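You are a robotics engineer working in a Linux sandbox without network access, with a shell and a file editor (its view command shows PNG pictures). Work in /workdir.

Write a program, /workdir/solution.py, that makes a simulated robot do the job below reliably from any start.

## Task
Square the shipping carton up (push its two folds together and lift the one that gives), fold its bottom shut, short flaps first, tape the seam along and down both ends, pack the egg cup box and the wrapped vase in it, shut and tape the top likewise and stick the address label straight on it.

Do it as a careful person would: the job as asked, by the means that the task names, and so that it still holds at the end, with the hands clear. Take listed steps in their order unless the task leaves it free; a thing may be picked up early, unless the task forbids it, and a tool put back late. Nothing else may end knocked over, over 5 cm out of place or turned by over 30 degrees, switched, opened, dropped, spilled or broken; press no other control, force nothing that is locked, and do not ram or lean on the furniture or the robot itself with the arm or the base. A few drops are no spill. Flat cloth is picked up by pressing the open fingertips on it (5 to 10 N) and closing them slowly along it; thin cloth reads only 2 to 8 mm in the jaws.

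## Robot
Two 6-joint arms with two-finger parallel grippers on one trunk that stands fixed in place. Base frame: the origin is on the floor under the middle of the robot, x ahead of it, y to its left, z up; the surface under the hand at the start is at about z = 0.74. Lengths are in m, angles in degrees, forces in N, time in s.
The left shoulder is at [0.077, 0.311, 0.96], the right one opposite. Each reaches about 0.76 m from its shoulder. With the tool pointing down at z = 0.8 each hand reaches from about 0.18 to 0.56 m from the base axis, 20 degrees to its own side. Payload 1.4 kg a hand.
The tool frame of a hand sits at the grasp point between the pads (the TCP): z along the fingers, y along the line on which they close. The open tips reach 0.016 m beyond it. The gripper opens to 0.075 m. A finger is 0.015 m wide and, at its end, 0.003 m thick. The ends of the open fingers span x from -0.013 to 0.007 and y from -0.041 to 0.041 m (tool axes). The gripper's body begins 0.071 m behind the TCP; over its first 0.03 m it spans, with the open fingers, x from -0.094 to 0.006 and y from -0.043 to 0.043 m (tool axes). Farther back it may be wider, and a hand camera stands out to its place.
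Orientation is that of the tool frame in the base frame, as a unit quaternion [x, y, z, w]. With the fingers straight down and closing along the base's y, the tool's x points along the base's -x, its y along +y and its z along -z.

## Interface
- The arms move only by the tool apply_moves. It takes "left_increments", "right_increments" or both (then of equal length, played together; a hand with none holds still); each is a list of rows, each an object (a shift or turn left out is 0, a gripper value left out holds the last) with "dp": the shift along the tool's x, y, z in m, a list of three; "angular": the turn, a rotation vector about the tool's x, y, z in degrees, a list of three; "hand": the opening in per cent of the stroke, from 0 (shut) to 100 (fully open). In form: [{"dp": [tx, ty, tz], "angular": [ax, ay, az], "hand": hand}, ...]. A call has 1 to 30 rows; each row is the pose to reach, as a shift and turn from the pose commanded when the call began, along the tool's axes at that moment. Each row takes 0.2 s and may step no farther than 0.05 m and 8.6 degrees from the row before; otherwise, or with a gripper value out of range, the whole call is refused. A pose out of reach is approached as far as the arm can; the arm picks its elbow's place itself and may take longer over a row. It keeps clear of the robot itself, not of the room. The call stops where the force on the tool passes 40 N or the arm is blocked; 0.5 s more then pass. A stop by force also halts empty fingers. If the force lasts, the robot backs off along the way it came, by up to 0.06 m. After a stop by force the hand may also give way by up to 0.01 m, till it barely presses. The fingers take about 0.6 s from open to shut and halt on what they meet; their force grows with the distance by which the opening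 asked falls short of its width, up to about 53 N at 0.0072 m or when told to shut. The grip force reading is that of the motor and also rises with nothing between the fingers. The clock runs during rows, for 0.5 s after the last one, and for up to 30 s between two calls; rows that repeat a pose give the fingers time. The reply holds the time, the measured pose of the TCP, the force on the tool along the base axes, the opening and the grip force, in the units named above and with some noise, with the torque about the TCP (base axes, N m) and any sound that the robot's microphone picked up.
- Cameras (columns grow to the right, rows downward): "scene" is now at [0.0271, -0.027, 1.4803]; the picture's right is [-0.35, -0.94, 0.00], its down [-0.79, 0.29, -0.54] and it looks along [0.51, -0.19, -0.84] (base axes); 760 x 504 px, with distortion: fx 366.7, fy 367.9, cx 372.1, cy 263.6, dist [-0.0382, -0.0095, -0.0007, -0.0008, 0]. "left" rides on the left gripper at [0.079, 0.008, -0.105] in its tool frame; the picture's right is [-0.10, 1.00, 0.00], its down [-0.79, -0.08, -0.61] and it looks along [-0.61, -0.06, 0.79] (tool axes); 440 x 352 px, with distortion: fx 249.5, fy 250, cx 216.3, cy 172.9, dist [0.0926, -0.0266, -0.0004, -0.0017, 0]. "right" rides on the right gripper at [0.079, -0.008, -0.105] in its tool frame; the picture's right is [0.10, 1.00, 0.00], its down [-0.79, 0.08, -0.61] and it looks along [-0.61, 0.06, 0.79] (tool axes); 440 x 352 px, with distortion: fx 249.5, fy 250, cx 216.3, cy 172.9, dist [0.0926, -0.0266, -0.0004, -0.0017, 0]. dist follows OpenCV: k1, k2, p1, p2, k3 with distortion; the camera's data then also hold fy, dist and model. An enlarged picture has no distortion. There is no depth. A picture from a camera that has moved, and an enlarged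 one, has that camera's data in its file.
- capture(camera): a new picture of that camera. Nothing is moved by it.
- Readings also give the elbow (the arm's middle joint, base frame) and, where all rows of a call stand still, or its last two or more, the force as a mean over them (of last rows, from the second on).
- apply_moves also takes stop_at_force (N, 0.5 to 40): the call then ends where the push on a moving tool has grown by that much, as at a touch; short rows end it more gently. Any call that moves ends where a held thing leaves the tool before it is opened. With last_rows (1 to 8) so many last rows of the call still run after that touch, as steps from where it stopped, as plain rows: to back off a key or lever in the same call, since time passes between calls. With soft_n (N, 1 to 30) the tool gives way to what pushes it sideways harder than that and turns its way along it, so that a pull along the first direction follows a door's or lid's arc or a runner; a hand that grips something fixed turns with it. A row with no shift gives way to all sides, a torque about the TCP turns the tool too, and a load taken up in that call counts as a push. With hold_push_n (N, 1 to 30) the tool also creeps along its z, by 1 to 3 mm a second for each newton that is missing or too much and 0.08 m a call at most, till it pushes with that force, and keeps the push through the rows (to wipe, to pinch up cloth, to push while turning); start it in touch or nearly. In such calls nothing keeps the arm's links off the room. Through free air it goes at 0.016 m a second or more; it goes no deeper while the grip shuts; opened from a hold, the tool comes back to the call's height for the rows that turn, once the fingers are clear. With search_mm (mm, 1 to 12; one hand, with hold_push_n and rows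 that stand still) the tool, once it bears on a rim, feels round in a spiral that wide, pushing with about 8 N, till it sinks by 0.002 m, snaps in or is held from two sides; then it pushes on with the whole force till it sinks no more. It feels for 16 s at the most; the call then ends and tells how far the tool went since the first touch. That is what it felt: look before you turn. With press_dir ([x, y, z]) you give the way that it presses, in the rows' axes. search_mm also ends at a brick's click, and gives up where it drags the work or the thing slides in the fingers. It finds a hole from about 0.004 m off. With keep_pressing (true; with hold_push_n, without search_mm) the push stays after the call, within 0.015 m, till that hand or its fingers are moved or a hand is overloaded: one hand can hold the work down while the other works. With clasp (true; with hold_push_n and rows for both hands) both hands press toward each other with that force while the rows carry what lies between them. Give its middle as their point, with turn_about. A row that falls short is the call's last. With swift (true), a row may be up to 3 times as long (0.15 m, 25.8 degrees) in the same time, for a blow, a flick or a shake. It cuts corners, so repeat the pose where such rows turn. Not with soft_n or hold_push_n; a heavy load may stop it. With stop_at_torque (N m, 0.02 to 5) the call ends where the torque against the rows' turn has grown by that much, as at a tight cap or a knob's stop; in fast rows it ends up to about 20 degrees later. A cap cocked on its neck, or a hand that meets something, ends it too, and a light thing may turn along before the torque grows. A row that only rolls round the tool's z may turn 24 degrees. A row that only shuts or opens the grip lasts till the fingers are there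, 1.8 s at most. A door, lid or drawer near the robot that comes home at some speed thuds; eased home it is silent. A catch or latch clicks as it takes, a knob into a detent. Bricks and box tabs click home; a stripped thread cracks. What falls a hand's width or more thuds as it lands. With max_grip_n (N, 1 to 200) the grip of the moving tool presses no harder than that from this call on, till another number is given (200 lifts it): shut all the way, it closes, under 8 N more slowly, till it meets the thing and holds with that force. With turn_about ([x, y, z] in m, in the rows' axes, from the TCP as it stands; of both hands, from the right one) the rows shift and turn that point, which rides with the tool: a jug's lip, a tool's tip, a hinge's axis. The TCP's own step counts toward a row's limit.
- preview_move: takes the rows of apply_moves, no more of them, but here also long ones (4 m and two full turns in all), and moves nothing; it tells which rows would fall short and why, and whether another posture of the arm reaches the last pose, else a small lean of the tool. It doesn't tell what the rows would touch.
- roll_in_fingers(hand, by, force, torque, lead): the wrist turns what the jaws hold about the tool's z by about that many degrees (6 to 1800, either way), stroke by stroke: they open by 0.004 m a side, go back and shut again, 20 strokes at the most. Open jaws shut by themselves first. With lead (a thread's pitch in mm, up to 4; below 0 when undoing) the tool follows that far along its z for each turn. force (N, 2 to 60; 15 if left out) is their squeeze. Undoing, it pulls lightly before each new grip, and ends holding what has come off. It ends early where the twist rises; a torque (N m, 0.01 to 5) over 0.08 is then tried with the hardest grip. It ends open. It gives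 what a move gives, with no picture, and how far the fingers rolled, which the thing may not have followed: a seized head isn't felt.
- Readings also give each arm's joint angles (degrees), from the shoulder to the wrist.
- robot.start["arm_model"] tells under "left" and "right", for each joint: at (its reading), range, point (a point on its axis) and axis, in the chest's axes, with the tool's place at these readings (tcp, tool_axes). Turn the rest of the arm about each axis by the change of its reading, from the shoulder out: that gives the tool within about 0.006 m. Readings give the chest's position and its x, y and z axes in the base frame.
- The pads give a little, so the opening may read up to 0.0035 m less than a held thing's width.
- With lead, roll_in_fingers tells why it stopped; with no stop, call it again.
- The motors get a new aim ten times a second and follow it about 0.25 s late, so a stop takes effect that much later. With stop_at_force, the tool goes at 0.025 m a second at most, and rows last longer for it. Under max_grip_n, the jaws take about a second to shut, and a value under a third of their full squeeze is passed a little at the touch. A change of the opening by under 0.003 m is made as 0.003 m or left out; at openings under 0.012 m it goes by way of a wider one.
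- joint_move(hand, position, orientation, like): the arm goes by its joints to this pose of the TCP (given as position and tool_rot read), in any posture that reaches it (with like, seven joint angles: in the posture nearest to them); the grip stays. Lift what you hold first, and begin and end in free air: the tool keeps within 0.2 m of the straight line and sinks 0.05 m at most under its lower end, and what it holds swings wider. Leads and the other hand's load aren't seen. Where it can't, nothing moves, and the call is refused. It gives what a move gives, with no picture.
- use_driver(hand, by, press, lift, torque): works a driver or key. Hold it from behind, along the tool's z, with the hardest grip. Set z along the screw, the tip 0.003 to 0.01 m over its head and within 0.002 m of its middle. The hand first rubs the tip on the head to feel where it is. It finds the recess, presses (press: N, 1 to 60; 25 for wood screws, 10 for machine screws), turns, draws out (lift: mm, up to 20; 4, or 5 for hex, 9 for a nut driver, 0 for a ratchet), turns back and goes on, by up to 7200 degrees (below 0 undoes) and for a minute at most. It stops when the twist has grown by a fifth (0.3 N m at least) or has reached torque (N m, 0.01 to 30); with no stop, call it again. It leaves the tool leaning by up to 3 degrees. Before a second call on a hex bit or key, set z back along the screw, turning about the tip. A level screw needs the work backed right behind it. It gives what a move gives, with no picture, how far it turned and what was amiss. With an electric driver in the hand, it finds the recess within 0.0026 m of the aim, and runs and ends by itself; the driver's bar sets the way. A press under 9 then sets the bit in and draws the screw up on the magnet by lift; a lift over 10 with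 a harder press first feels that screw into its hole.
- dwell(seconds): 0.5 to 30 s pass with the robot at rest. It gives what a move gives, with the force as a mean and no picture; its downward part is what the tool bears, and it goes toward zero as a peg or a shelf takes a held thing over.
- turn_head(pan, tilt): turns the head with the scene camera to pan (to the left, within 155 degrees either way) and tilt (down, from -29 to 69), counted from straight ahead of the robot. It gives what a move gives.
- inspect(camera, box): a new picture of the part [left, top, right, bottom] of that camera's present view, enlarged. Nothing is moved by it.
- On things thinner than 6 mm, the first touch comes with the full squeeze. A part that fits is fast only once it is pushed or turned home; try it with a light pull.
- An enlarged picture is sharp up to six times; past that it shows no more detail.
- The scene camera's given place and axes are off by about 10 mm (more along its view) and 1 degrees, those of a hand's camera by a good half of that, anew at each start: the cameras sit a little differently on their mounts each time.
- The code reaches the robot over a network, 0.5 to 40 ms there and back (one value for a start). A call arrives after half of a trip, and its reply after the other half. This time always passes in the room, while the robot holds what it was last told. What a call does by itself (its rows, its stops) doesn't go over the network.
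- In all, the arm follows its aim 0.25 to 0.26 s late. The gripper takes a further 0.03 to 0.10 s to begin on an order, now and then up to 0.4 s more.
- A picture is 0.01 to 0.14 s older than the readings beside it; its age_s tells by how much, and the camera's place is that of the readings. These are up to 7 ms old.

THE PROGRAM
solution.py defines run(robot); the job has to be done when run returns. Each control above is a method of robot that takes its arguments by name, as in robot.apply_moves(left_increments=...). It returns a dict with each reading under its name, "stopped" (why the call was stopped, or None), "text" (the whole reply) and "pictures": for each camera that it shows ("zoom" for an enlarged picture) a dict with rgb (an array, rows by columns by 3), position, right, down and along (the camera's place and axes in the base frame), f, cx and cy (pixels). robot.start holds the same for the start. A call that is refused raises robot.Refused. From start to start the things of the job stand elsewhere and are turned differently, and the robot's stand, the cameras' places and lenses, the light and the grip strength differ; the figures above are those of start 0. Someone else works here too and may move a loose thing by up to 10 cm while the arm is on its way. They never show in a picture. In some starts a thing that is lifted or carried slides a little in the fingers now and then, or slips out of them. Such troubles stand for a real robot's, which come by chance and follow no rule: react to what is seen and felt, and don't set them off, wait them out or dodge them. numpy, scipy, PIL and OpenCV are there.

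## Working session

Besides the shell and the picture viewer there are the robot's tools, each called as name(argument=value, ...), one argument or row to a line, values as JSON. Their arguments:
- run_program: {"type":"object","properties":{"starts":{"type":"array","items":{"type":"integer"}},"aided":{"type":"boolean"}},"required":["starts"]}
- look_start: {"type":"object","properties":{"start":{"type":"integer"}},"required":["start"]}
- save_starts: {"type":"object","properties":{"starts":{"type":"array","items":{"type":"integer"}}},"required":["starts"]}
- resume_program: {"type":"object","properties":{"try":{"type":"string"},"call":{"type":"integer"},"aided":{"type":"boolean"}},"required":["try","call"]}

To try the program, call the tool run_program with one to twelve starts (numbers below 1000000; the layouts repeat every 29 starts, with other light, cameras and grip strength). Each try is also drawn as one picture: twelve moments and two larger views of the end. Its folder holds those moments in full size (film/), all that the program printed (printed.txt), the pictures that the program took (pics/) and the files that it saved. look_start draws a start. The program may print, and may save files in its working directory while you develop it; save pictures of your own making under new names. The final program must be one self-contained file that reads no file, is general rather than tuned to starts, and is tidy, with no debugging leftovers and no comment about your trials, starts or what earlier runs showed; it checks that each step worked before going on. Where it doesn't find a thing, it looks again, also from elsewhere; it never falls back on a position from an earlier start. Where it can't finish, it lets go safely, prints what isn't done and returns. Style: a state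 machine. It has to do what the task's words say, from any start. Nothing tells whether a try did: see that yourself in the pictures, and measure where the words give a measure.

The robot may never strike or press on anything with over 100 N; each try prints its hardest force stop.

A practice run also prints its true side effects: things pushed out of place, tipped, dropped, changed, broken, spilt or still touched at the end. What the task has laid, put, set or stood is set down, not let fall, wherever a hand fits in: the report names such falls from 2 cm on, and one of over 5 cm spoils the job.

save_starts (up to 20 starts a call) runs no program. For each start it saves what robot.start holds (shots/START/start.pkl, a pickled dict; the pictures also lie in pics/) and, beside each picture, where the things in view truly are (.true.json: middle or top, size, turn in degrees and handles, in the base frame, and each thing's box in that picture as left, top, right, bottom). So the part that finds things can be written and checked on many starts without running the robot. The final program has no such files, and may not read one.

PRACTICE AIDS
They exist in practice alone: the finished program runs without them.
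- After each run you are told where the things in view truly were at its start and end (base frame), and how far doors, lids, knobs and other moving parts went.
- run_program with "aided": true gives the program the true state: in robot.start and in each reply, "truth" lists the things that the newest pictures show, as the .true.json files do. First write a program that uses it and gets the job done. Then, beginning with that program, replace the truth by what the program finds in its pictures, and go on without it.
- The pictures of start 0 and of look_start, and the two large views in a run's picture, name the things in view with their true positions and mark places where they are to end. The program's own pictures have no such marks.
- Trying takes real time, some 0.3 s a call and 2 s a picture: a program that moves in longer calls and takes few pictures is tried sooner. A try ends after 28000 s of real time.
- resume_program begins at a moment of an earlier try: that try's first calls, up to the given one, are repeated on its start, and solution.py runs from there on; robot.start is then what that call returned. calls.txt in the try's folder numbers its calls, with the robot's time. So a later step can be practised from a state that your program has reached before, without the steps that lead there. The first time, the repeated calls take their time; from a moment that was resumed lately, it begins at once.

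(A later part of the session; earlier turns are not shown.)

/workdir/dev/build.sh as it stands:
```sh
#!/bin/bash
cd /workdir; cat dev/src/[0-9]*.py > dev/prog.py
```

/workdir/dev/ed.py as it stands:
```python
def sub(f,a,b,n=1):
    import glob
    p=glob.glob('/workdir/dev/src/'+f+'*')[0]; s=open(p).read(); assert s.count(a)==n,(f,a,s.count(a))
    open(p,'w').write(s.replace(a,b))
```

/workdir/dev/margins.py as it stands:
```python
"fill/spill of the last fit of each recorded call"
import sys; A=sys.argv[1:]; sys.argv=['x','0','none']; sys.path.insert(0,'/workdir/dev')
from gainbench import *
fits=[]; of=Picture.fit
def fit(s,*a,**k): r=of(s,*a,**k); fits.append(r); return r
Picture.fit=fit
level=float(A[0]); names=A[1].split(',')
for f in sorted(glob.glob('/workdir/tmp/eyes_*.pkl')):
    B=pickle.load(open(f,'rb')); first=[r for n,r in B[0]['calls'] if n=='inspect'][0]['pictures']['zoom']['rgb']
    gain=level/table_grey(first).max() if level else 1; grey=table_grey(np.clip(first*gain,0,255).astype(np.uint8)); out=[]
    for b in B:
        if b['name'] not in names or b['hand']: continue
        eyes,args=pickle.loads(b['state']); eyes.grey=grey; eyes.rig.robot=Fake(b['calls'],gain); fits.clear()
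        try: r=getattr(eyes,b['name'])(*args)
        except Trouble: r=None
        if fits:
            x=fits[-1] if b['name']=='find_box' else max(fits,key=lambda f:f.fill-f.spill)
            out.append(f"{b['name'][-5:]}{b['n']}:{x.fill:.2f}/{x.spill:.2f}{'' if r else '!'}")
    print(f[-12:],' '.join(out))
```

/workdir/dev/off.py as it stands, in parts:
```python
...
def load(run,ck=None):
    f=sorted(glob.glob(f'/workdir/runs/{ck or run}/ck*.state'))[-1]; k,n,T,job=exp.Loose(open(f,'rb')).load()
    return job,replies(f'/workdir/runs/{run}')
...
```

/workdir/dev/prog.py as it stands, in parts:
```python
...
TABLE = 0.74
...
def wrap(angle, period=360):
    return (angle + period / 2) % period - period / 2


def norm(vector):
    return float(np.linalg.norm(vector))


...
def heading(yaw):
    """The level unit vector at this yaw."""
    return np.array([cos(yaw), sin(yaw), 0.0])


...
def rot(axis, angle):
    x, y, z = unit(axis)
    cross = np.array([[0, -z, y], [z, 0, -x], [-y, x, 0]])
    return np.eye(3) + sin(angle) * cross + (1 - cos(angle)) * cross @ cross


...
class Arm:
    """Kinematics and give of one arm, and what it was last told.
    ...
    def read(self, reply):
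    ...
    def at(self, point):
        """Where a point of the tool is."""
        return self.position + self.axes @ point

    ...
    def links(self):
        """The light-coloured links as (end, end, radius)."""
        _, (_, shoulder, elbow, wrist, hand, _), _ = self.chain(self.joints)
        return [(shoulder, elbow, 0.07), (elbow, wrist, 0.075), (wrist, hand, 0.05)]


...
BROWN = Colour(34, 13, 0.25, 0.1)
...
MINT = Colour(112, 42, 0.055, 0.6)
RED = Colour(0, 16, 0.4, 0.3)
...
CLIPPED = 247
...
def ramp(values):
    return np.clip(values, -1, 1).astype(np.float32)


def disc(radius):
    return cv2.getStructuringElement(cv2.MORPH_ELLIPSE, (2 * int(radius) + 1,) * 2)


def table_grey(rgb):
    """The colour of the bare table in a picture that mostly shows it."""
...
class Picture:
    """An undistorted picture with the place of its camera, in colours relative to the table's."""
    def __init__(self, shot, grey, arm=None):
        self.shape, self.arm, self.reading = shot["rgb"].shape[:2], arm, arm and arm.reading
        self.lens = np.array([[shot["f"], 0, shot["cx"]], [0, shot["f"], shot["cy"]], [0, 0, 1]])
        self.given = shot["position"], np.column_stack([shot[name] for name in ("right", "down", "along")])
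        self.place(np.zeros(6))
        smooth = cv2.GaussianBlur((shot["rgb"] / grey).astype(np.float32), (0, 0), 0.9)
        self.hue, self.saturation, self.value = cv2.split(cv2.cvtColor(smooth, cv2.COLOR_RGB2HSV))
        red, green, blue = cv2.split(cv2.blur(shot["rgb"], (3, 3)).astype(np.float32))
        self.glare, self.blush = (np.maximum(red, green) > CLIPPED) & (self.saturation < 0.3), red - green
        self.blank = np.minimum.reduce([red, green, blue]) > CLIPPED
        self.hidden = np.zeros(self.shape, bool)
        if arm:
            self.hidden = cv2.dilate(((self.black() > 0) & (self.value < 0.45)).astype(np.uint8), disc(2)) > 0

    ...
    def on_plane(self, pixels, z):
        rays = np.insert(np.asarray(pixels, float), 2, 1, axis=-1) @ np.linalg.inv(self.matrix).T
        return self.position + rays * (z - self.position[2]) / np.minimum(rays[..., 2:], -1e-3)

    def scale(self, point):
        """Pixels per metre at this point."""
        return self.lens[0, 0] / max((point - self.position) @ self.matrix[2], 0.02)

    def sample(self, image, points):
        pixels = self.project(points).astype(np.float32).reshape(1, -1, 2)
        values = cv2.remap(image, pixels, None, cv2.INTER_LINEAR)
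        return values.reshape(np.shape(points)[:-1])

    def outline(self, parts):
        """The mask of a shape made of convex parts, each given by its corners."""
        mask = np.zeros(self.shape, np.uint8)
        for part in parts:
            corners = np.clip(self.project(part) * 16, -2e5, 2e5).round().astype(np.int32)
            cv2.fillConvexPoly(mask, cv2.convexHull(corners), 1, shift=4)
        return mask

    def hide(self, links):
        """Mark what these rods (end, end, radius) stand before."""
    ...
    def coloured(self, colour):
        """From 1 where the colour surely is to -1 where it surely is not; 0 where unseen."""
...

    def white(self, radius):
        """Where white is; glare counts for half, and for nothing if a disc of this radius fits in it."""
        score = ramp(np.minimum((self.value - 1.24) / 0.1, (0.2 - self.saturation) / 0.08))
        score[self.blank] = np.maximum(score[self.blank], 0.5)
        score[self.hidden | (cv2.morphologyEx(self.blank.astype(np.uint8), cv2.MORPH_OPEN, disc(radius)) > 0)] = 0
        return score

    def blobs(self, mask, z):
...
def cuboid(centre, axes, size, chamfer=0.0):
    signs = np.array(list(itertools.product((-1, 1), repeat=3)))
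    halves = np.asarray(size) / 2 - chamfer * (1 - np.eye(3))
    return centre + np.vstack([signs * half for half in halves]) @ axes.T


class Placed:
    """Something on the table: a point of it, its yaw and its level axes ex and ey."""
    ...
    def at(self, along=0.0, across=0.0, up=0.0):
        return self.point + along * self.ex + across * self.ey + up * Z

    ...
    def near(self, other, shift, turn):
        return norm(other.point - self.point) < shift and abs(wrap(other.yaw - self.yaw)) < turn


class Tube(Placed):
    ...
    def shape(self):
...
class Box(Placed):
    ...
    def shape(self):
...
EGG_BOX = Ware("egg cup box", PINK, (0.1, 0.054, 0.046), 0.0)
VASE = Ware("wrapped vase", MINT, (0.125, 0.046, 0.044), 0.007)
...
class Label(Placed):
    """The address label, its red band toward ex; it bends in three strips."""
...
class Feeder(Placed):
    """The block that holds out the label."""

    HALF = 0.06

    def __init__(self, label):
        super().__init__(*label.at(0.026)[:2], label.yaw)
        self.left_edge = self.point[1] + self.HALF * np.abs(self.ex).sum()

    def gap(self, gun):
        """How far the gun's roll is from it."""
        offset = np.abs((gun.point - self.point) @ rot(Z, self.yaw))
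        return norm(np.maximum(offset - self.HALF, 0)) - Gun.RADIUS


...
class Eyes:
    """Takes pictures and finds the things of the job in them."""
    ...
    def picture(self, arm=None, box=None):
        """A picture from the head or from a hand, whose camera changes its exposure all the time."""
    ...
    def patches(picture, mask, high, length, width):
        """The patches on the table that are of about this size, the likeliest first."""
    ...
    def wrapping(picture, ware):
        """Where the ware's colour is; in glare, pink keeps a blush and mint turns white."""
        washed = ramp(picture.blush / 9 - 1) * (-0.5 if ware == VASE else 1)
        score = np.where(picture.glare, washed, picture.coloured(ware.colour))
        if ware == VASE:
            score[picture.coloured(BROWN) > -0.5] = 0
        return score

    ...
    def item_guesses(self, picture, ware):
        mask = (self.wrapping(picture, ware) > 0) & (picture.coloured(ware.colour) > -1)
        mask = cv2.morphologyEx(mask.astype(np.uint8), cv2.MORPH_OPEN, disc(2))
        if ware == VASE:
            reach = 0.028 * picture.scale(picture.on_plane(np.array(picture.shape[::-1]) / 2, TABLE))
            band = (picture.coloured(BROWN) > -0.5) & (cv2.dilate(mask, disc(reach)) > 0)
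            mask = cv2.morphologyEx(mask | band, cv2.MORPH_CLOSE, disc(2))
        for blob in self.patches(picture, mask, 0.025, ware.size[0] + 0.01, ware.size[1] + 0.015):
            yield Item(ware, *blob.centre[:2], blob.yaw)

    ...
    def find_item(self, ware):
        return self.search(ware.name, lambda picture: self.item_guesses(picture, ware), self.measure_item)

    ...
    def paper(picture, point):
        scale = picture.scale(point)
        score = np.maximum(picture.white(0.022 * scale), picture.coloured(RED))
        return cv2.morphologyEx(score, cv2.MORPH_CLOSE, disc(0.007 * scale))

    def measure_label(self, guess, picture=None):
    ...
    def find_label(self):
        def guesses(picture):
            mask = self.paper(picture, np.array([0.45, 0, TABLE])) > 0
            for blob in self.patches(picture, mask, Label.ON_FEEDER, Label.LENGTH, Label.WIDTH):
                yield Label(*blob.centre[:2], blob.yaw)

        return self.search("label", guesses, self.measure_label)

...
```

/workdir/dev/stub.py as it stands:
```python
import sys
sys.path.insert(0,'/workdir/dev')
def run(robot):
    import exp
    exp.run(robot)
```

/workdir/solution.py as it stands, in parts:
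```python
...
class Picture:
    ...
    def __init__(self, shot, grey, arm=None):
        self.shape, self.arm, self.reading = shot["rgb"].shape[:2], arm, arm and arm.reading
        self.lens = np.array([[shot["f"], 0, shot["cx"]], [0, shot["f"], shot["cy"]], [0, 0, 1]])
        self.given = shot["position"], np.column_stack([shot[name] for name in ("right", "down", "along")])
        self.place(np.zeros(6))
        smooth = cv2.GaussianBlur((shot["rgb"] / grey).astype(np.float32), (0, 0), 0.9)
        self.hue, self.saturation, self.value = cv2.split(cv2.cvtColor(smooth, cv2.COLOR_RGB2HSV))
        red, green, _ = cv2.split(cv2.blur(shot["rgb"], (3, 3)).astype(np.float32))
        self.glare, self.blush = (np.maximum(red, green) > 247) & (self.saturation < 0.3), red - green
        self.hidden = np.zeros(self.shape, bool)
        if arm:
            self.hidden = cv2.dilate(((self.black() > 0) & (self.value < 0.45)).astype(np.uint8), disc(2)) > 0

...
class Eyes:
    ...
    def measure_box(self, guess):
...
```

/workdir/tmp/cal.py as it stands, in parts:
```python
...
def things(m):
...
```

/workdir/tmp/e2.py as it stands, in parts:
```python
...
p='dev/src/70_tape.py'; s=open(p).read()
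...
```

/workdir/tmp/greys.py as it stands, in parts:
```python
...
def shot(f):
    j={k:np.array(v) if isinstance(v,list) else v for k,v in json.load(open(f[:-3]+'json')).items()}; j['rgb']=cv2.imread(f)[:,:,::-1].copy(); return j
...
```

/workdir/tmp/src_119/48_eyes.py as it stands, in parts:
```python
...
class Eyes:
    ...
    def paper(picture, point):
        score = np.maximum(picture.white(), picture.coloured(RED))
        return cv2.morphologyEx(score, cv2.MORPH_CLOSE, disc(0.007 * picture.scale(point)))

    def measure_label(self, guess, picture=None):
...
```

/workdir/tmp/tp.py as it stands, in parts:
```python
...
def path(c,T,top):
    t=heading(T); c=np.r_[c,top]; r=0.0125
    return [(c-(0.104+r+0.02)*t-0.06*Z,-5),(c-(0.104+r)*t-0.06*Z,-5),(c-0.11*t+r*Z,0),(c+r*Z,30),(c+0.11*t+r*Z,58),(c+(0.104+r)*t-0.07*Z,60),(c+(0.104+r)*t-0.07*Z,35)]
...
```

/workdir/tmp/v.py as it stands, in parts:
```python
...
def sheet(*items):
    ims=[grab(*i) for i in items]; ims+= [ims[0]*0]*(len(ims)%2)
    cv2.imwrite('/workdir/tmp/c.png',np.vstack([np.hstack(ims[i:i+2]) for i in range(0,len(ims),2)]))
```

```bash
cd /workdir; python3 - <<'E'
import sys; sys.path.insert(0,'dev')
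from ed import sub
sub('40','''    def white(self, radius):
        """Where white is; glare counts for half, and for nothing if a disc of this radius fits in it."""
        score = ramp(np.minimum((self.value - 1.24) / 0.1, (0.2 - self.saturation) / 0.08))
        score[self.blank] = np.maximum(score[self.blank], 0.5)
        score[self.hidden | (cv2.morphologyEx(self.blank.astype(np.uint8), cv2.MORPH_OPEN, disc(radius)) > 0)] = 0
        return score
''','''    def dazzled(self):
        """Where the glare is too wide to come from one of the small things."""
        radius = 0.03 * self.table_scale()
        core = cv2.distanceTransform(self.glare.astype(np.uint8), cv2.DIST_L2, 3) > radius
        return self.glare & (cv2.distanceTransform((~core).astype(np.uint8), cv2.DIST_L2, 3) < 1.5 * radius)

    def white(self):
        score = ramp(np.minimum((self.value - 1.24) / 0.1, (0.2 - self.saturation) / 0.08))
        score[self.glare] = np.maximum(score[self.glare], 0.5)
        score[self.hidden | self.dazzled()] = 0
        return score
''')
sub('40','''        red, green, blue = cv2.split(''','''        red, green, _ = cv2.split(''')
sub('40','''        self.blank = np.minimum.reduce([red, green, blue]) > CLIPPED
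''','')
sub('40','''    def sample(self''','''    def table_scale(self):
        return self.scale(self.on_plane(np.array(self.shape[::-1]) / 2, TABLE))

    def sample(self''')
sub('48','''        scale = picture.scale(point)
        score = np.maximum(picture.white(0.022 * scale), picture.coloured(RED))
        return cv2.morphologyEx(score, cv2.MORPH_CLOSE, disc(0.007 * scale))
''','''        score = np.maximum(picture.white(), picture.coloured(RED))
        return cv2.morphologyEx(score, cv2.MORPH_CLOSE, disc(0.007 * picture.scale(point)))
''')
sub('48','''            score[picture.coloured(BROWN) > -0.5] = 0
''','''            score[(picture.coloured(BROWN) > -0.5) | picture.dazzled()] = 0
''')
sub('48','''            reach = 0.028 * picture.scale(picture.on_plane(np.array(picture.shape[::-1]) / 2, TABLE))
            band = (picture.coloured(BROWN) > -0.5) & (cv2.dilate(mask, disc(reach)) > 0)
''','''            band = (picture.coloured(BROWN) > -0.5) & (cv2.dilate(mask, disc(0.028 * picture.table_scale())) > 0)
''')
sub('48','''            mask = self.paper(picture, np.array([0.45, 0, TABLE])) > 0
            for blob in self.patches(picture, mask, Label.ON_FEEDER, Label.LENGTH, Label.WIDTH):
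                yield Label(*blob.centre[:2], blob.yaw)
''','''            score, red = self.paper(picture, np.array([0.45, 0, TABLE])), picture.coloured(RED) > -1
            labels = [Label(*(band.centre - 0.047 * heading(band.yaw + turn))[:2], band.yaw + turn)
                      for band in self.patches(picture, red, Label.ON_FEEDER, Label.WIDTH, 0.02) for turn in (90, -90)]
            return sorted(labels, key=lambda label: -score[picture.outline(label.shape()) > 0].sum())
''')
E
sh dev/build.sh; N=find_item,find_label,measure_label,label_in_hand; for p in "0 105" "215 230" "245 260"; do for l in $p; do (python3 dev/margins.py $l $N | tail -2 | sed "s/^/$l /" > tmp/g$l.txt) & done; wait; for l in $p; do cat tmp/g$l.txt; done; done; python3 dev/itembench.py | head -1;  python3 dev/itembench.py 235 | head -10; ls shots/13; python3 -c "
import json; print(json.dumps(json.load(open('shots/13/pics/000_scene.true.json')))[:1500])"
```

```text
0 _start22.pkl label37:0.00/0.00! _item42:0.98/0.00 _item45:0.96/0.00 _item65:0.95/0.00 label699:0.99/0.01 _hand720:0.95/0.00 label740:1.00/0.00
0 0_start3.pkl label37:0.00/0.00! _item42:0.97/0.00 _item45:0.94/0.00 _item65:0.97/0.00 label686:0.00/0.00! _hand706:0.95/0.00 label725:0.99/0.00
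105 _start22.pkl label37:0.00/0.00! _item42:0.98/0.00 _item45:0.96/0.00 _item65:0.95/0.00 label699:0.99/0.01 _hand720:0.95/0.00 label740:1.00/0.00
105 0_start3.pkl label37:0.00/0.00! _item42:0.97/0.00 _item45:0.94/0.00 _item65:0.97/0.00 label686:0.00/0.00! _hand706:0.95/0.00 label725:0.99/0.00
215 _start22.pkl label37:0.00/0.00! _item42:0.98/0.00 _item45:0.96/0.00 _item65:0.96/0.00 label699:0.99/0.01 _hand720:0.95/0.00 label740:0.99/0.00
215 0_start3.pkl label37:0.00/0.00! _item42:0.97/0.00 _item45:0.93/0.00 _item65:0.97/0.00 label686:0.00/0.00! _hand706:0.95/0.00 label725:0.99/0.00
230 _start22.pkl label37:0.00/0.00! _item42:0.97/0.00 _item45:0.96/0.00 _item65:0.95/0.00 label699:0.99/0.01 _hand720:0.95/0.04 label740:0.99/0.11
230 0_start3.pkl label37:0.00/0.00! _item42:0.96/0.00 _item45:0.94/0.00 _item65:0.96/0.00 label686:0.00/0.00! _hand706:0.95/0.00 label725:0.99/0.00
245 _start22.pkl label37:0.00/0.00! _item42:0.97/0.00 _item45:0.97/0.33! _item65:0.96/0.34! label699:0.99/0.01 _hand720:0.96/0.10 label740:1.00/0.11
245 0_start3.pkl label37:0.00/0.00! _item42:0.97/0.00 _item45:0.94/0.27! _item65:0.96/0.00 label686:0.00/0.00! _hand706:0.95/0.16 label725:0.99/0.04
260 _start22.pkl label37:0.00/0.00! _item42:0.96/0.00 _item45:0.81/0.18 _item65:0.81/0.17 label699:0.99/0.01 _hand720:0.96/0.30 label740:1.00/0.11
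260 0_start3.pkl label37:0.00/0.00! _item42:0.97/0.00 _item45:0.88/0.00 _item65:0.97/0.00 label686:0.00/0.00! _hand706:0.96/0.36 label725:0.99/0.12
91 fail 3 err [ 5.  13.3 18. ] [1. 1. 3.]
91 fail 9 err [ 4.5 11.9 18. ] [1. 1. 3.]
113_start0 442 wra 234 0.0 0.0 None
113_start0 444 wra 234 0.0 0.0 None
114_start0 461 wra 235 0.0 0.0 None
113_start0 440 wra 235 0.18 0.0 None
093_start22 67 wra 234 0.4 0.09 None
120_start22 71 wra 234 0.85 0.24 None
093_start22 82 wra 236 0.62 0.0 None
117_start4 48 egg 237 0.69 0.0 None
120_start20 71 wra 234 0.96 0.23 None
pics
start.pkl
{"time_s": 0.0, "things": [{"name": "shipping carton", "centre": [0.454, 0.047, 0.742], "size": [0.2, 0.106, 0.004], "yaw": -70.0, "tilt": 0, "foot_top_z": [0.74, 0.743]}, {"name": "egg cup box", "centre": [0.405, 0.304, 0.763], "size": [0.1, 0.054, 0.046], "yaw": 102.0, "tilt": 0, "foot_top_z": [0.74, 0.786], "box": [184, 264, 240, 305]}, {"name": "shipping carton inside", "top": [0.41, 0.031, 0.813], "size": [0.188, 0.128], "yaw": -70.0}, {"name": "wrapped vase", "centre": [0.529, 0.33, 0.762], "size": [0.125, 0.046, 0.044], "yaw": -139.0, "tilt": 0, "foot_top_z": [0.74, 0.784], "box": [203, 223, 232, 260]}, {"name": "address label", "centre": [0.433, -0.294, 0.815], "size": [0.076, 0.114, 0.0], "yaw": -88.0, "tilt": 0, "foot_top_z": [0.814, 0.816], "box": [467, 219, 516, 268]}, {"name": "shipping carton front bottom flap", "centre": [0.37, 0.017, 0.742], "handles": [[0.334, 0.038, 0.742]], "moves": "turns", "axis": [-0.34, 0.94, 0.0], "pivot": [0.404, 0.029, 0.742], "now": 0.0, "shut_open": [90.0, 0.0], "box": [310, 273, 395, 326]}, {"name": "shipping carton back bottom flap", "centre": [0.418, -0.115, 0.751], "handles": [[0.403, -0.154, 0.751]], "moves": "turns", "axis": [0.34, -0.94, 0.0], "pivot":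 [0.451, -0.103, 0.751], "now": 0.0, "shut_open": [90.0, 0.0], "box": [359, 264, 430, 299]}, {"name": "shipping carton left bottom flap", "centre": [0.364, 0.046, 0.748], "handles": [[0.346, 0.016, 0.749]], "moves": "turns", "axis": [0.34, -0.94, 0.03], "pivot": [0.397, 0.059, 
```

```bash
cd /workdir; python3 - <<'E'
import sys; sys.path.insert(0,'dev')
from ed import sub
sub('48','''            score, red = self.paper(picture, np.array([0.45, 0, TABLE])), picture.coloured(RED) > -1
            labels = [Label(*(band.centre - 0.047 * heading(band.yaw + turn))[:2], band.yaw + turn)
                      for band in self.patches(picture, red, Label.ON_FEEDER, Label.WIDTH, 0.02) for turn in (90, -90)]
            return sorted(labels, key=lambda label: -score[picture.outline(label.shape()) > 0].sum())
''','''            score = self.paper(picture, np.array([0.45, 0, TABLE]))
            dark = ((picture.value < 0.55) & (picture.saturation < 0.6) & ~picture.hidden).astype(np.uint8)
            for block in self.patches(picture, cv2.morphologyEx(dark, cv2.MORPH_OPEN, disc(1)), 0.05, 0.14, 0.14):
                yield max((Label(*(block.centre - Feeder.OUT * heading(yaw))[:2], yaw) for yaw in range(-180, 180, 10)),
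                          key=lambda label: (score * picture.outline(label.shape())).sum())
''')
sub('45','''    HALF = 0.06

    def __init__(self, label):
        super().__init__(*label.at(0.026)[:2], label.yaw)''','''    HALF, OUT = 0.06, 0.026

    def __init__(self, label):
        super().__init__(*label.at(self.OUT)[:2], label.yaw)''')
E
sh dev/build.sh; cat > dev/labelbench.py <<'E'
import sys,pickle,glob,json; sys.path.insert(0,'/workdir/dev')
from prog import *
level=float(sys.argv[1]); bad=[]; errs=[]
for d in sorted(glob.glob('/workdir/shots/*')):
    st=pickle.load(open(d+'/start.pkl','rb')); shot=dict(st['pictures']['scene'])
    T=[t for t in json.load(open(d+'/pics/000_scene.true.json'))['things'] if t['name']=='address label']
    if not T: continue
    K=np.array([[shot['f'],0,shot['cx']],[0,shot.get('fy',shot['f']),shot['cy']],[0,0,1]]); K2=K.copy(); K2[1,1]=shot['f']
    rgb=cv2.undistort(shot['rgb'],K,np.array(shot['dist']),None,K2)
    if level: rgb=np.clip(rgb*(level/table_grey(rgb).max()),0,255).astype(np.uint8)
    shot['rgb']=rgb; p=Picture(shot,table_grey(rgb)); arms=[Arm('left'),Arm('right')]
    for a in arms: a.read(st)
    p.hide(l for a in arms for l in a.links())
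    t=T[0]; lab=Label(*t['centre'][:2],t['yaw']+90); fe=Feeder(lab)
    if p.hidden[p.outline([cuboid(fe.at(up=0.04),rot(Z,fe.yaw),(0.13,0.13,0.08))])>0].mean()>0.02: continue
    e=Eyes.__new__(Eyes); e.search=lambda name,g,m:list(itertools.islice(g(p),3))
    G=e.find_label(); E=[(round(1000*norm(g.point-lab.point)),round(abs(wrap(g.yaw-lab.yaw,180)))) for g in G]
    r=None
    for i,g in enumerate(G):
        r=e.measure_label(g,p)
        if r: break
    ok=r and r.near(lab,0.035,8)
    if ok: errs.append((i,*E[i]))
    else: bad.append((d[15:],round(table_grey(rgb).max()),E,r and (round(1000*norm(r.point-lab.point)),round(wrap(r.yaw-lab.yaw)))))
print('level',level,len(errs),'ok; max',np.max(errs,0),'bad',len(bad),bad[:8])
E
for p in "0 105" "225 245" "260 200"; do for l in $p; do python3 dev/labelbench.py $l & done; wait; done
```

```text
Traceback (most recent call last):
  File "/workdir/dev/labelbench.py", line 25, in <module>
    print('level',level,len(errs),'ok; max',np.max(errs,0),'bad',len(bad),bad[:8])
                                            ~~~~~~^^^^^^^^
ValueError: zero-size array to reduction operation maximum which has no identity
Traceback (most recent call last):
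  File "/workdir/dev/labelbench.py", line 25, in <module>
    print('level',level,len(errs),'ok; max',np.max(errs,0),'bad',len(bad),bad[:8])
                                            ~~~~~~^^^^^^^^
ValueError: zero-size array to reduction operation maximum which has no identity
Traceback (most recent call last):
  File "/workdir/dev/labelbench.py", line 25, in <module>
    print('level',level,len(errs),'ok; max',np.max(errs,0),'bad',len(bad),bad[:8])
                                            ~~~~~~^^^^^^^^
ValueError: zero-size array to reduction operation maximum which has no identity
Traceback (most recent call last):
  File "/workdir/dev/labelbench.py", line 25, in <module>
    print('level',level,len(errs),'ok; max',np.max(errs,0),'bad',len(bad),bad[:8])
                                            ~~~~~~^^^^^^^^
ValueError: zero-size array to reduction operation maximum which has no identity
Traceback (most recent call last):
  File "/workdir/dev/labelbench.py", line 25, in <module>
    print('level',level,len(errs),'ok; max',np.max(errs,0),'bad',len(bad),bad[:8])
                                            ~~~~~~^^^^^^^^
ValueError: zero-size array to reduction operation maximum which has no identity
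Traceback (most recent call last):
  File "/workdir/dev/labelbench.py", line 25, in <module>
    print('level',level,len(errs),'ok; max',np.max(errs,0),'bad',len(bad),bad[:8])
                                            ~~~~~~^^^^^^^^
ValueError: zero-size array to reduction operation maximum which has no identity
```

```bash
cd /workdir; sed -i "s/np.max(errs,0)/errs and np.max(errs,0)/" dev/labelbench.py; python3 dev/labelbench.py 0 2>&1 | tail -3 | cut -c1-900
```

```text
level 0.0 0 ok; max [] bad 1 [('2005', 143, [], None)]
```

```bash
cd /workdir; cat runs/131_start1017/pics/039_zoom.json | head -c 900; echo; sed -n 28,45p runs/131_start1016/calls.txt | cut -c1-110; ls runs | wc -l; ls runs/100_*/ | head -20
```

```text
{"position": [0.0322, 0.0001, 1.4805], "right": [0.0019, -1.0, 0.0], "down": [-0.8387, -0.0016, -0.5446], "along": [0.5446, 0.001, -0.8387], "f": 338.4, "cx": 367.8, "cy": 264.4, "age_s": 0.045}
28 40.0 s dwell
29 44.8 s apply_moves
30 47.6 s apply_moves
31 47.6 s inspect
32 47.7 s inspect
33 47.9 s inspect
34 47.9 s inspect
35 48.0 s inspect
36 48.1 s inspect
37 48.2 s inspect
38 49.1 s apply_moves
39 49.1 s inspect
40 49.2 s inspect
41 50.1 s apply_moves
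42 50.1 s inspect
43 50.2 s inspect
44 53.5 s apply_moves
45 54.3 s apply_moves
178
calls.txt
film
film.png
log.state
pics
printed.txt
solution.py
texts.txt
trace.txt
```

```bash
cd /workdir; cat > dev/overviews.py <<'E'
"collect the survey's overview of every run that began at the start"
import sys,pickle,glob,json,re,os; sys.path.insert(0,'/workdir/dev')
from prog import *
from PIL import Image
out={}
for d in sorted(glob.glob('/workdir/runs/*_start*')):
    start=int(d.split('start')[1])
    if start in out: continue
    for f in sorted(glob.glob(d+'/pics/03[1-9]_zoom.json')):
        j=json.load(open(f)); im=np.array(Image.open(f[:-4]+'png').convert('RGB'))
        if im.shape[1]==760 and j['f']<420 and abs(j['right'][0])<0.05 and j['position'][2]>1.4:
            out[start]={**{k:np.array(v) if isinstance(v,list) else v for k,v in j.items()},'rgb':im,'file':f}; break
pickle.dump(out,open('/workdir/tmp/overviews.pkl','wb')); print(len(out),sorted(out))
E
python3 dev/overviews.py; cat > dev/labelbench.py <<'E'
import sys,pickle,glob,json; sys.path.insert(0,'/workdir/dev')
from prog import *
level=float(sys.argv[1]); bad=[]; errs=[]; vbad=[]
for start,shot in pickle.load(open('/workdir/tmp/overviews.pkl','rb')).items():
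    T={}
    for s in range(start%29,89,29): T.update({t['name']:t for t in json.load(open(f'/workdir/shots/{s}/pics/000_scene.true.json'))['things']})
    rgb=shot['rgb']
    if level: rgb=np.clip(rgb*(level/table_grey(rgb).max()),0,255).astype(np.uint8)
    shot['rgb']=rgb; p=Picture(shot,table_grey(rgb))
    e=Eyes.__new__(Eyes); e.search=lambda name,g,m:list(itertools.islice(g(p),3)); e.backdrop=None
    for name,key,G in (('address label',90,e.find_label()),('wrapped vase',0,e.find_item(VASE)),('egg cup box',0,e.find_item(EGG_BOX))):
        if name not in T: continue
        t=T[name]; lab=Placed(*t['centre'][:2],t['yaw']+key)
        E=[(round(1000*norm(g.point-lab.point)),round(abs(wrap(g.yaw-lab.yaw,360 if key else 180)))) for g in G]
        ok=[(i,*x) for i,x in enumerate(E) if x[0]<40 and (x[1]<22 or not key)]
        if ok and key: errs.append(ok[0])
        if not ok: bad.append((start,name[:5],round(table_grey(rgb).max()),E))
print('level',level,len(errs),'ok; max',errs and np.max(errs,0),'bad',len(bad),bad[:8])
E
for p in "0 105" "225 245" "260 200"; do for l in $p; do python3 dev/labelbench.py $l 2>&1 | tail -1 & done; wait; done
```

```text
19 [0, 3, 4, 6, 8, 9, 11, 14, 15, 18, 19, 20, 22, 23, 26, 1016, 1017, 1019, 1020]
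level 0.0 17 ok; max [ 0 29  9] bad 2 [(9, 'addre', 128, [(46, 178), (990, 92), (467, 48)]), (1017, 'addre', 246, [(47, 84), (531, 24)])]
level 105.0 17 ok; max [ 0 29  9] bad 2 [(9, 'addre', 105, [(45, 168), (990, 92), (467, 48)]), (1017, 'addre', 105, [(54, 114), (532, 24)])]
level 225.0 15 ok; max [ 0 28  8] bad 7 [(6, 'addre', 225, [(50, 92), (324, 28)]), (6, 'wrapp', 225, []), (9, 'addre', 224, [(46, 178), (952, 158), (467, 48)]), (9, 'wrapp', 224, []), (15, 'egg c', 225, []), (1017, 'addre', 225, [(54, 114), (531, 24)]), (1020, 'addre', 223, [(33, 91), (418, 59), (916, 91)])]
level 245.0 13 ok; max [ 0 28  8] bad 16 [(6, 'addre', 244, [(50, 92), (322, 58)]), (6, 'wrapp', 244, []), (9, 'addre', 243, [(46, 178), (952, 158), (467, 48)]), (9, 'wrapp', 243, []), (9, 'egg c', 243, [(650, 75)]), (26, 'addre', 244, [(64, 172), (557, 58), (297, 48)]), (15, 'wrapp', 244, [(41, 7)]), (15, 'egg c', 244, [(546, 85)])]
level 200.0 17 ok; max [ 0 29  9] bad 2 [(9, 'addre', 200, [(46, 178), (990, 92), (467, 48)]), (1017, 'addre', 200, [(54, 114), (531, 24)])]
level 260.0 15 ok; max [ 0 28  8] bad 17 [(6, 'wrapp', 254, []), (9, 'addre', 253, [(48, 168), (952, 158), (467, 48)]), (9, 'wrapp', 253, []), (9, 'egg c', 253, [(639, 75)]), (11, 'wrapp', 253, [(45, 9)]), (0, 'wrapp', 253, []), (15, 'wrapp', 254, [(47, 12), (202, 10)]), (15, 'egg c', 254, [(536, 85)])]
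```

```bash
cd /workdir; python3 - <<'E'
import sys; sys.path.insert(0,'dev')
from ed import sub
sub('48','''            score = self.paper(picture, np.array([0.45, 0, TABLE]))
            dark = ((picture.value < 0.55) & (picture.saturation < 0.6) & ~picture.hidden).astype(np.uint8)
            for block in self.patches(picture, cv2.morphologyEx(dark, cv2.MORPH_OPEN, disc(1)), 0.05, 0.14, 0.14):
                yield max((Label(*(block.centre - Feeder.OUT * heading(yaw))[:2], yaw) for yaw in range(-180, 180, 10)),
                          key=lambda label: (score * picture.outline(label.shape())).sum())
''','''            mask = self.paper(picture, np.array([0.45, 0, TABLE])) > 0
            dark = (picture.value < 0.6).astype(np.uint8)
            framed = cv2.morphologyEx(dark, cv2.MORPH_CLOSE, disc(0.15 * picture.table_scale())) > 0
            for blob in self.patches(picture, (mask | picture.glare) & framed, Label.ON_FEEDER,
                                     Label.LENGTH, Label.WIDTH):
                yield Label(*blob.centre[:2], blob.yaw)
''')
sub('45','''    HALF, OUT = 0.06, 0.026

    def __init__(self, label):
        super().__init__(*label.at(self.OUT)[:2], label.yaw)''','''    HALF = 0.06

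    def __init__(self, label):
        super().__init__(*label.at(0.026)[:2], label.yaw)''')
E
sh dev/build.sh; sed -i 's/360 if key else 180/180/' dev/labelbench.py; for p in "0 105" "225 245" "260 200"; do for l in $p; do python3 dev/labelbench.py $l 2>&1 | tail -1 & done; wait; done
```

```text
level 0.0 19 ok; max [ 0 29  2] bad 0 []
level 105.0 18 ok; max [ 0 29  2] bad 1 [(1017, 'addre', 105, [(243, 48), (276, 66)])]
level 225.0 18 ok; max [ 1 30  3] bad 4 [(6, 'wrapp', 225, []), (9, 'wrapp', 224, []), (15, 'egg c', 225, []), (1017, 'addre', 225, [(243, 48), (276, 66)])]
level 245.0 19 ok; max [ 1 29  3] bad 10 [(6, 'wrapp', 244, []), (9, 'wrapp', 243, []), (9, 'egg c', 243, [(650, 75)]), (15, 'wrapp', 244, [(41, 7)]), (15, 'egg c', 244, [(546, 85)]), (4, 'egg c', 242, [(686, 52), (866, 52), (612, 52)]), (20, 'egg c', 244, [(843, 69)]), (18, 'egg c', 243, [(578, 87)])]
level 200.0 18 ok; max [ 0 30  2] bad 1 [(1017, 'addre', 200, [(243, 48), (276, 66)])]
level 260.0 19 ok; max [ 0 27  3] bad 13 [(6, 'wrapp', 254, []), (9, 'wrapp', 253, []), (9, 'egg c', 253, [(639, 75)]), (11, 'wrapp', 253, [(45, 9)]), (0, 'wrapp', 253, []), (15, 'wrapp', 254, [(47, 12), (202, 10)]), (15, 'egg c', 254, [(536, 85)]), (4, 'egg c', 253, [(685, 51), (845, 52)])]
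```

```bash
cd /workdir; python3 - <<'E'
import sys; sys.path.insert(0,'dev')
from ed import sub
sub('48','''        mask = (self.wrapping(picture, ware) > 0) & (picture.coloured(ware.colour) > -1)
''','''        mask = (self.wrapping(picture, ware) > 0) & ((picture.coloured(MINT) > -1) | (ware != VASE))
''')
E
sh dev/build.sh; for p in "0 225" "245 260"; do for l in $p; do python3 dev/labelbench.py $l 2>&1 | tail -1 & done; wait; done; (python3 dev/gainbench.py 0,105,215 > tmp/g1.txt &  python3 dev/gainbench.py 235,250 > tmp/g2.txt; wait); cat tmp/g1.txt tmp/g2.txt;  python3 dev/itembench.py | head -1;  python3 dev/itembench.py 235 | head -1
```

```text
level 0.0 19 ok; max [ 0 29  2] bad 0 []
level 225.0 18 ok; max [ 1 30  3] bad 3 [(6, 'wrapp', 225, []), (9, 'wrapp', 224, []), (1017, 'addre', 225, [(243, 48), (276, 66)])]
level 245.0 19 ok; max [ 1 29  3] bad 4 [(6, 'wrapp', 244, []), (9, 'wrapp', 243, []), (15, 'wrapp', 244, [(41, 7)]), (1016, 'wrapp', 243, [])]
level 260.0 19 ok; max [ 0 27  3] bad 9 [(6, 'wrapp', 254, []), (9, 'wrapp', 253, []), (11, 'wrapp', 253, [(45, 9)]), (0, 'wrapp', 253, []), (15, 'wrapp', 254, [(47, 12), (202, 10)]), (15, 'egg c', 254, []), (20, 'egg c', 254, [(843, 68)]), (18, 'egg c', 254, [])]
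_130_start22.pkl level 0.0 grey [158. 165. 162.] 0 of 68
_130_start22.pkl level 105.0 grey [ 99. 104. 102.] 0 of 68
_130_start22.pkl level 215.0 grey [205. 214. 210.] 0 of 68
s_130_start3.pkl level 0.0 grey [150. 158. 152.] 2 of 63
     find_box@473 3.2mm 0.6deg 0.4
     find_box@492 3.1mm 0.1deg 0.2
s_130_start3.pkl level 105.0 grey [ 99. 104. 100.] 2 of 63
     find_box@393 0.4mm 0.2deg 3.3
     find_box@492 3.4mm 0.1deg 0.2
s_130_start3.pkl level 215.0 grey [204. 215. 207.] 3 of 63
     find_box@393 0.2mm 0.2deg 3.2
     find_box@473 3.0mm 0.6deg 0.4
     find_box@492 3.6mm 0.1deg 0.2
_130_start22.pkl level 235.0 grey [225. 233. 228.] 0 of 68
_130_start22.pkl level 250.0 grey [239. 247. 241.] 2 of 68
     find_item@45 None vs 1
     find_item@65 65.1mm 42.8deg 0.0
s_130_start3.pkl level 235.0 grey [223. 234. 224.] 4 of 63
     find_box@393 0.2mm 0.0deg 3.3
     find_box@473 3.1mm 0.6deg 0.4
     find_box@492 3.9mm 0.0deg 0.2
     gun_in_hand@590 [ 3.700e-03  2.000e-04 -2.577e-01]
s_130_start3.pkl level 250.0 grey [237. 247. 237.] 6 of 63
     find_label@37 None vs 1
     find_item@45 None vs 1
     find_box@393 0.4mm 0.2deg 4.0
     find_box@473 3.1mm 0.6deg 0.4
     find_box@492 3.9mm 0.1deg 0.2
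     gun_in_hand@590 [ 3.600e-03  2.000e-04 -2.768e-01]
91 fail 3 err [ 5.  13.3 18. ] [1. 1. 3.]
91 fail 9 err [ 4.5 11.9 18. ] [1. 1. 3.]
```

```bash
cd /workdir; python3 -c "
import sys; sys.path.insert(0,'tmp')
from v import *
sheet(('130_start3',37,250),('130_start22',65,250),('130_start3',706,255),('130_start3',45,250))" | tail -4
```

```text
130_start3 37 find_label [237. 247. 237.] (np.float64(0.0), np.float64(0.0)) None vs 1
130_start22 65 find_item [239. 247. 241.] (np.float64(0.74), np.float64(0.05)) 65.1mm 42.8deg 0.0
130_start3 706 label_in_hand [241. 250. 240.] (np.float64(0.96), np.float64(0.31)) [ 0.    -0.002  2.682  0.123]
130_start3 45 find_item [237. 247. 237.] (np.float64(0.93), np.float64(0.26)) None vs 1
```

View /workdir/tmp/c.png

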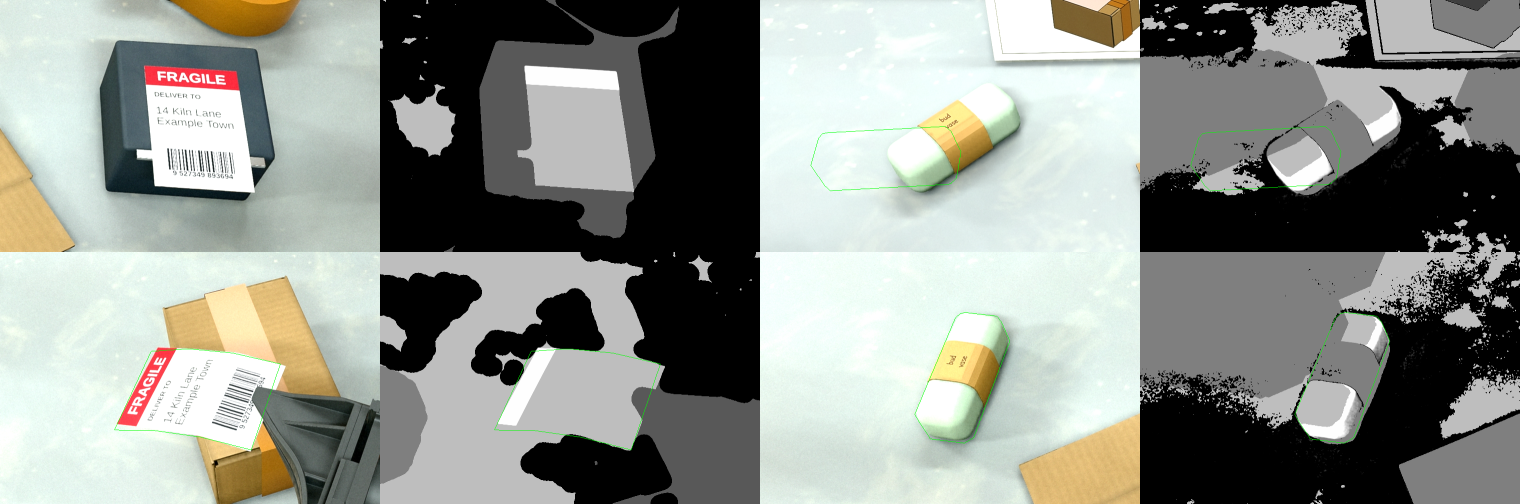

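```bash
cd /workdir; python3 dev/unused.py; cat dev/cfg.json; cp dev/stub.py solution.py
```

```text
def run
local shape part
local shape part
long lines []
{"snap":{},"visits":5,"film":1,"away":1}
```

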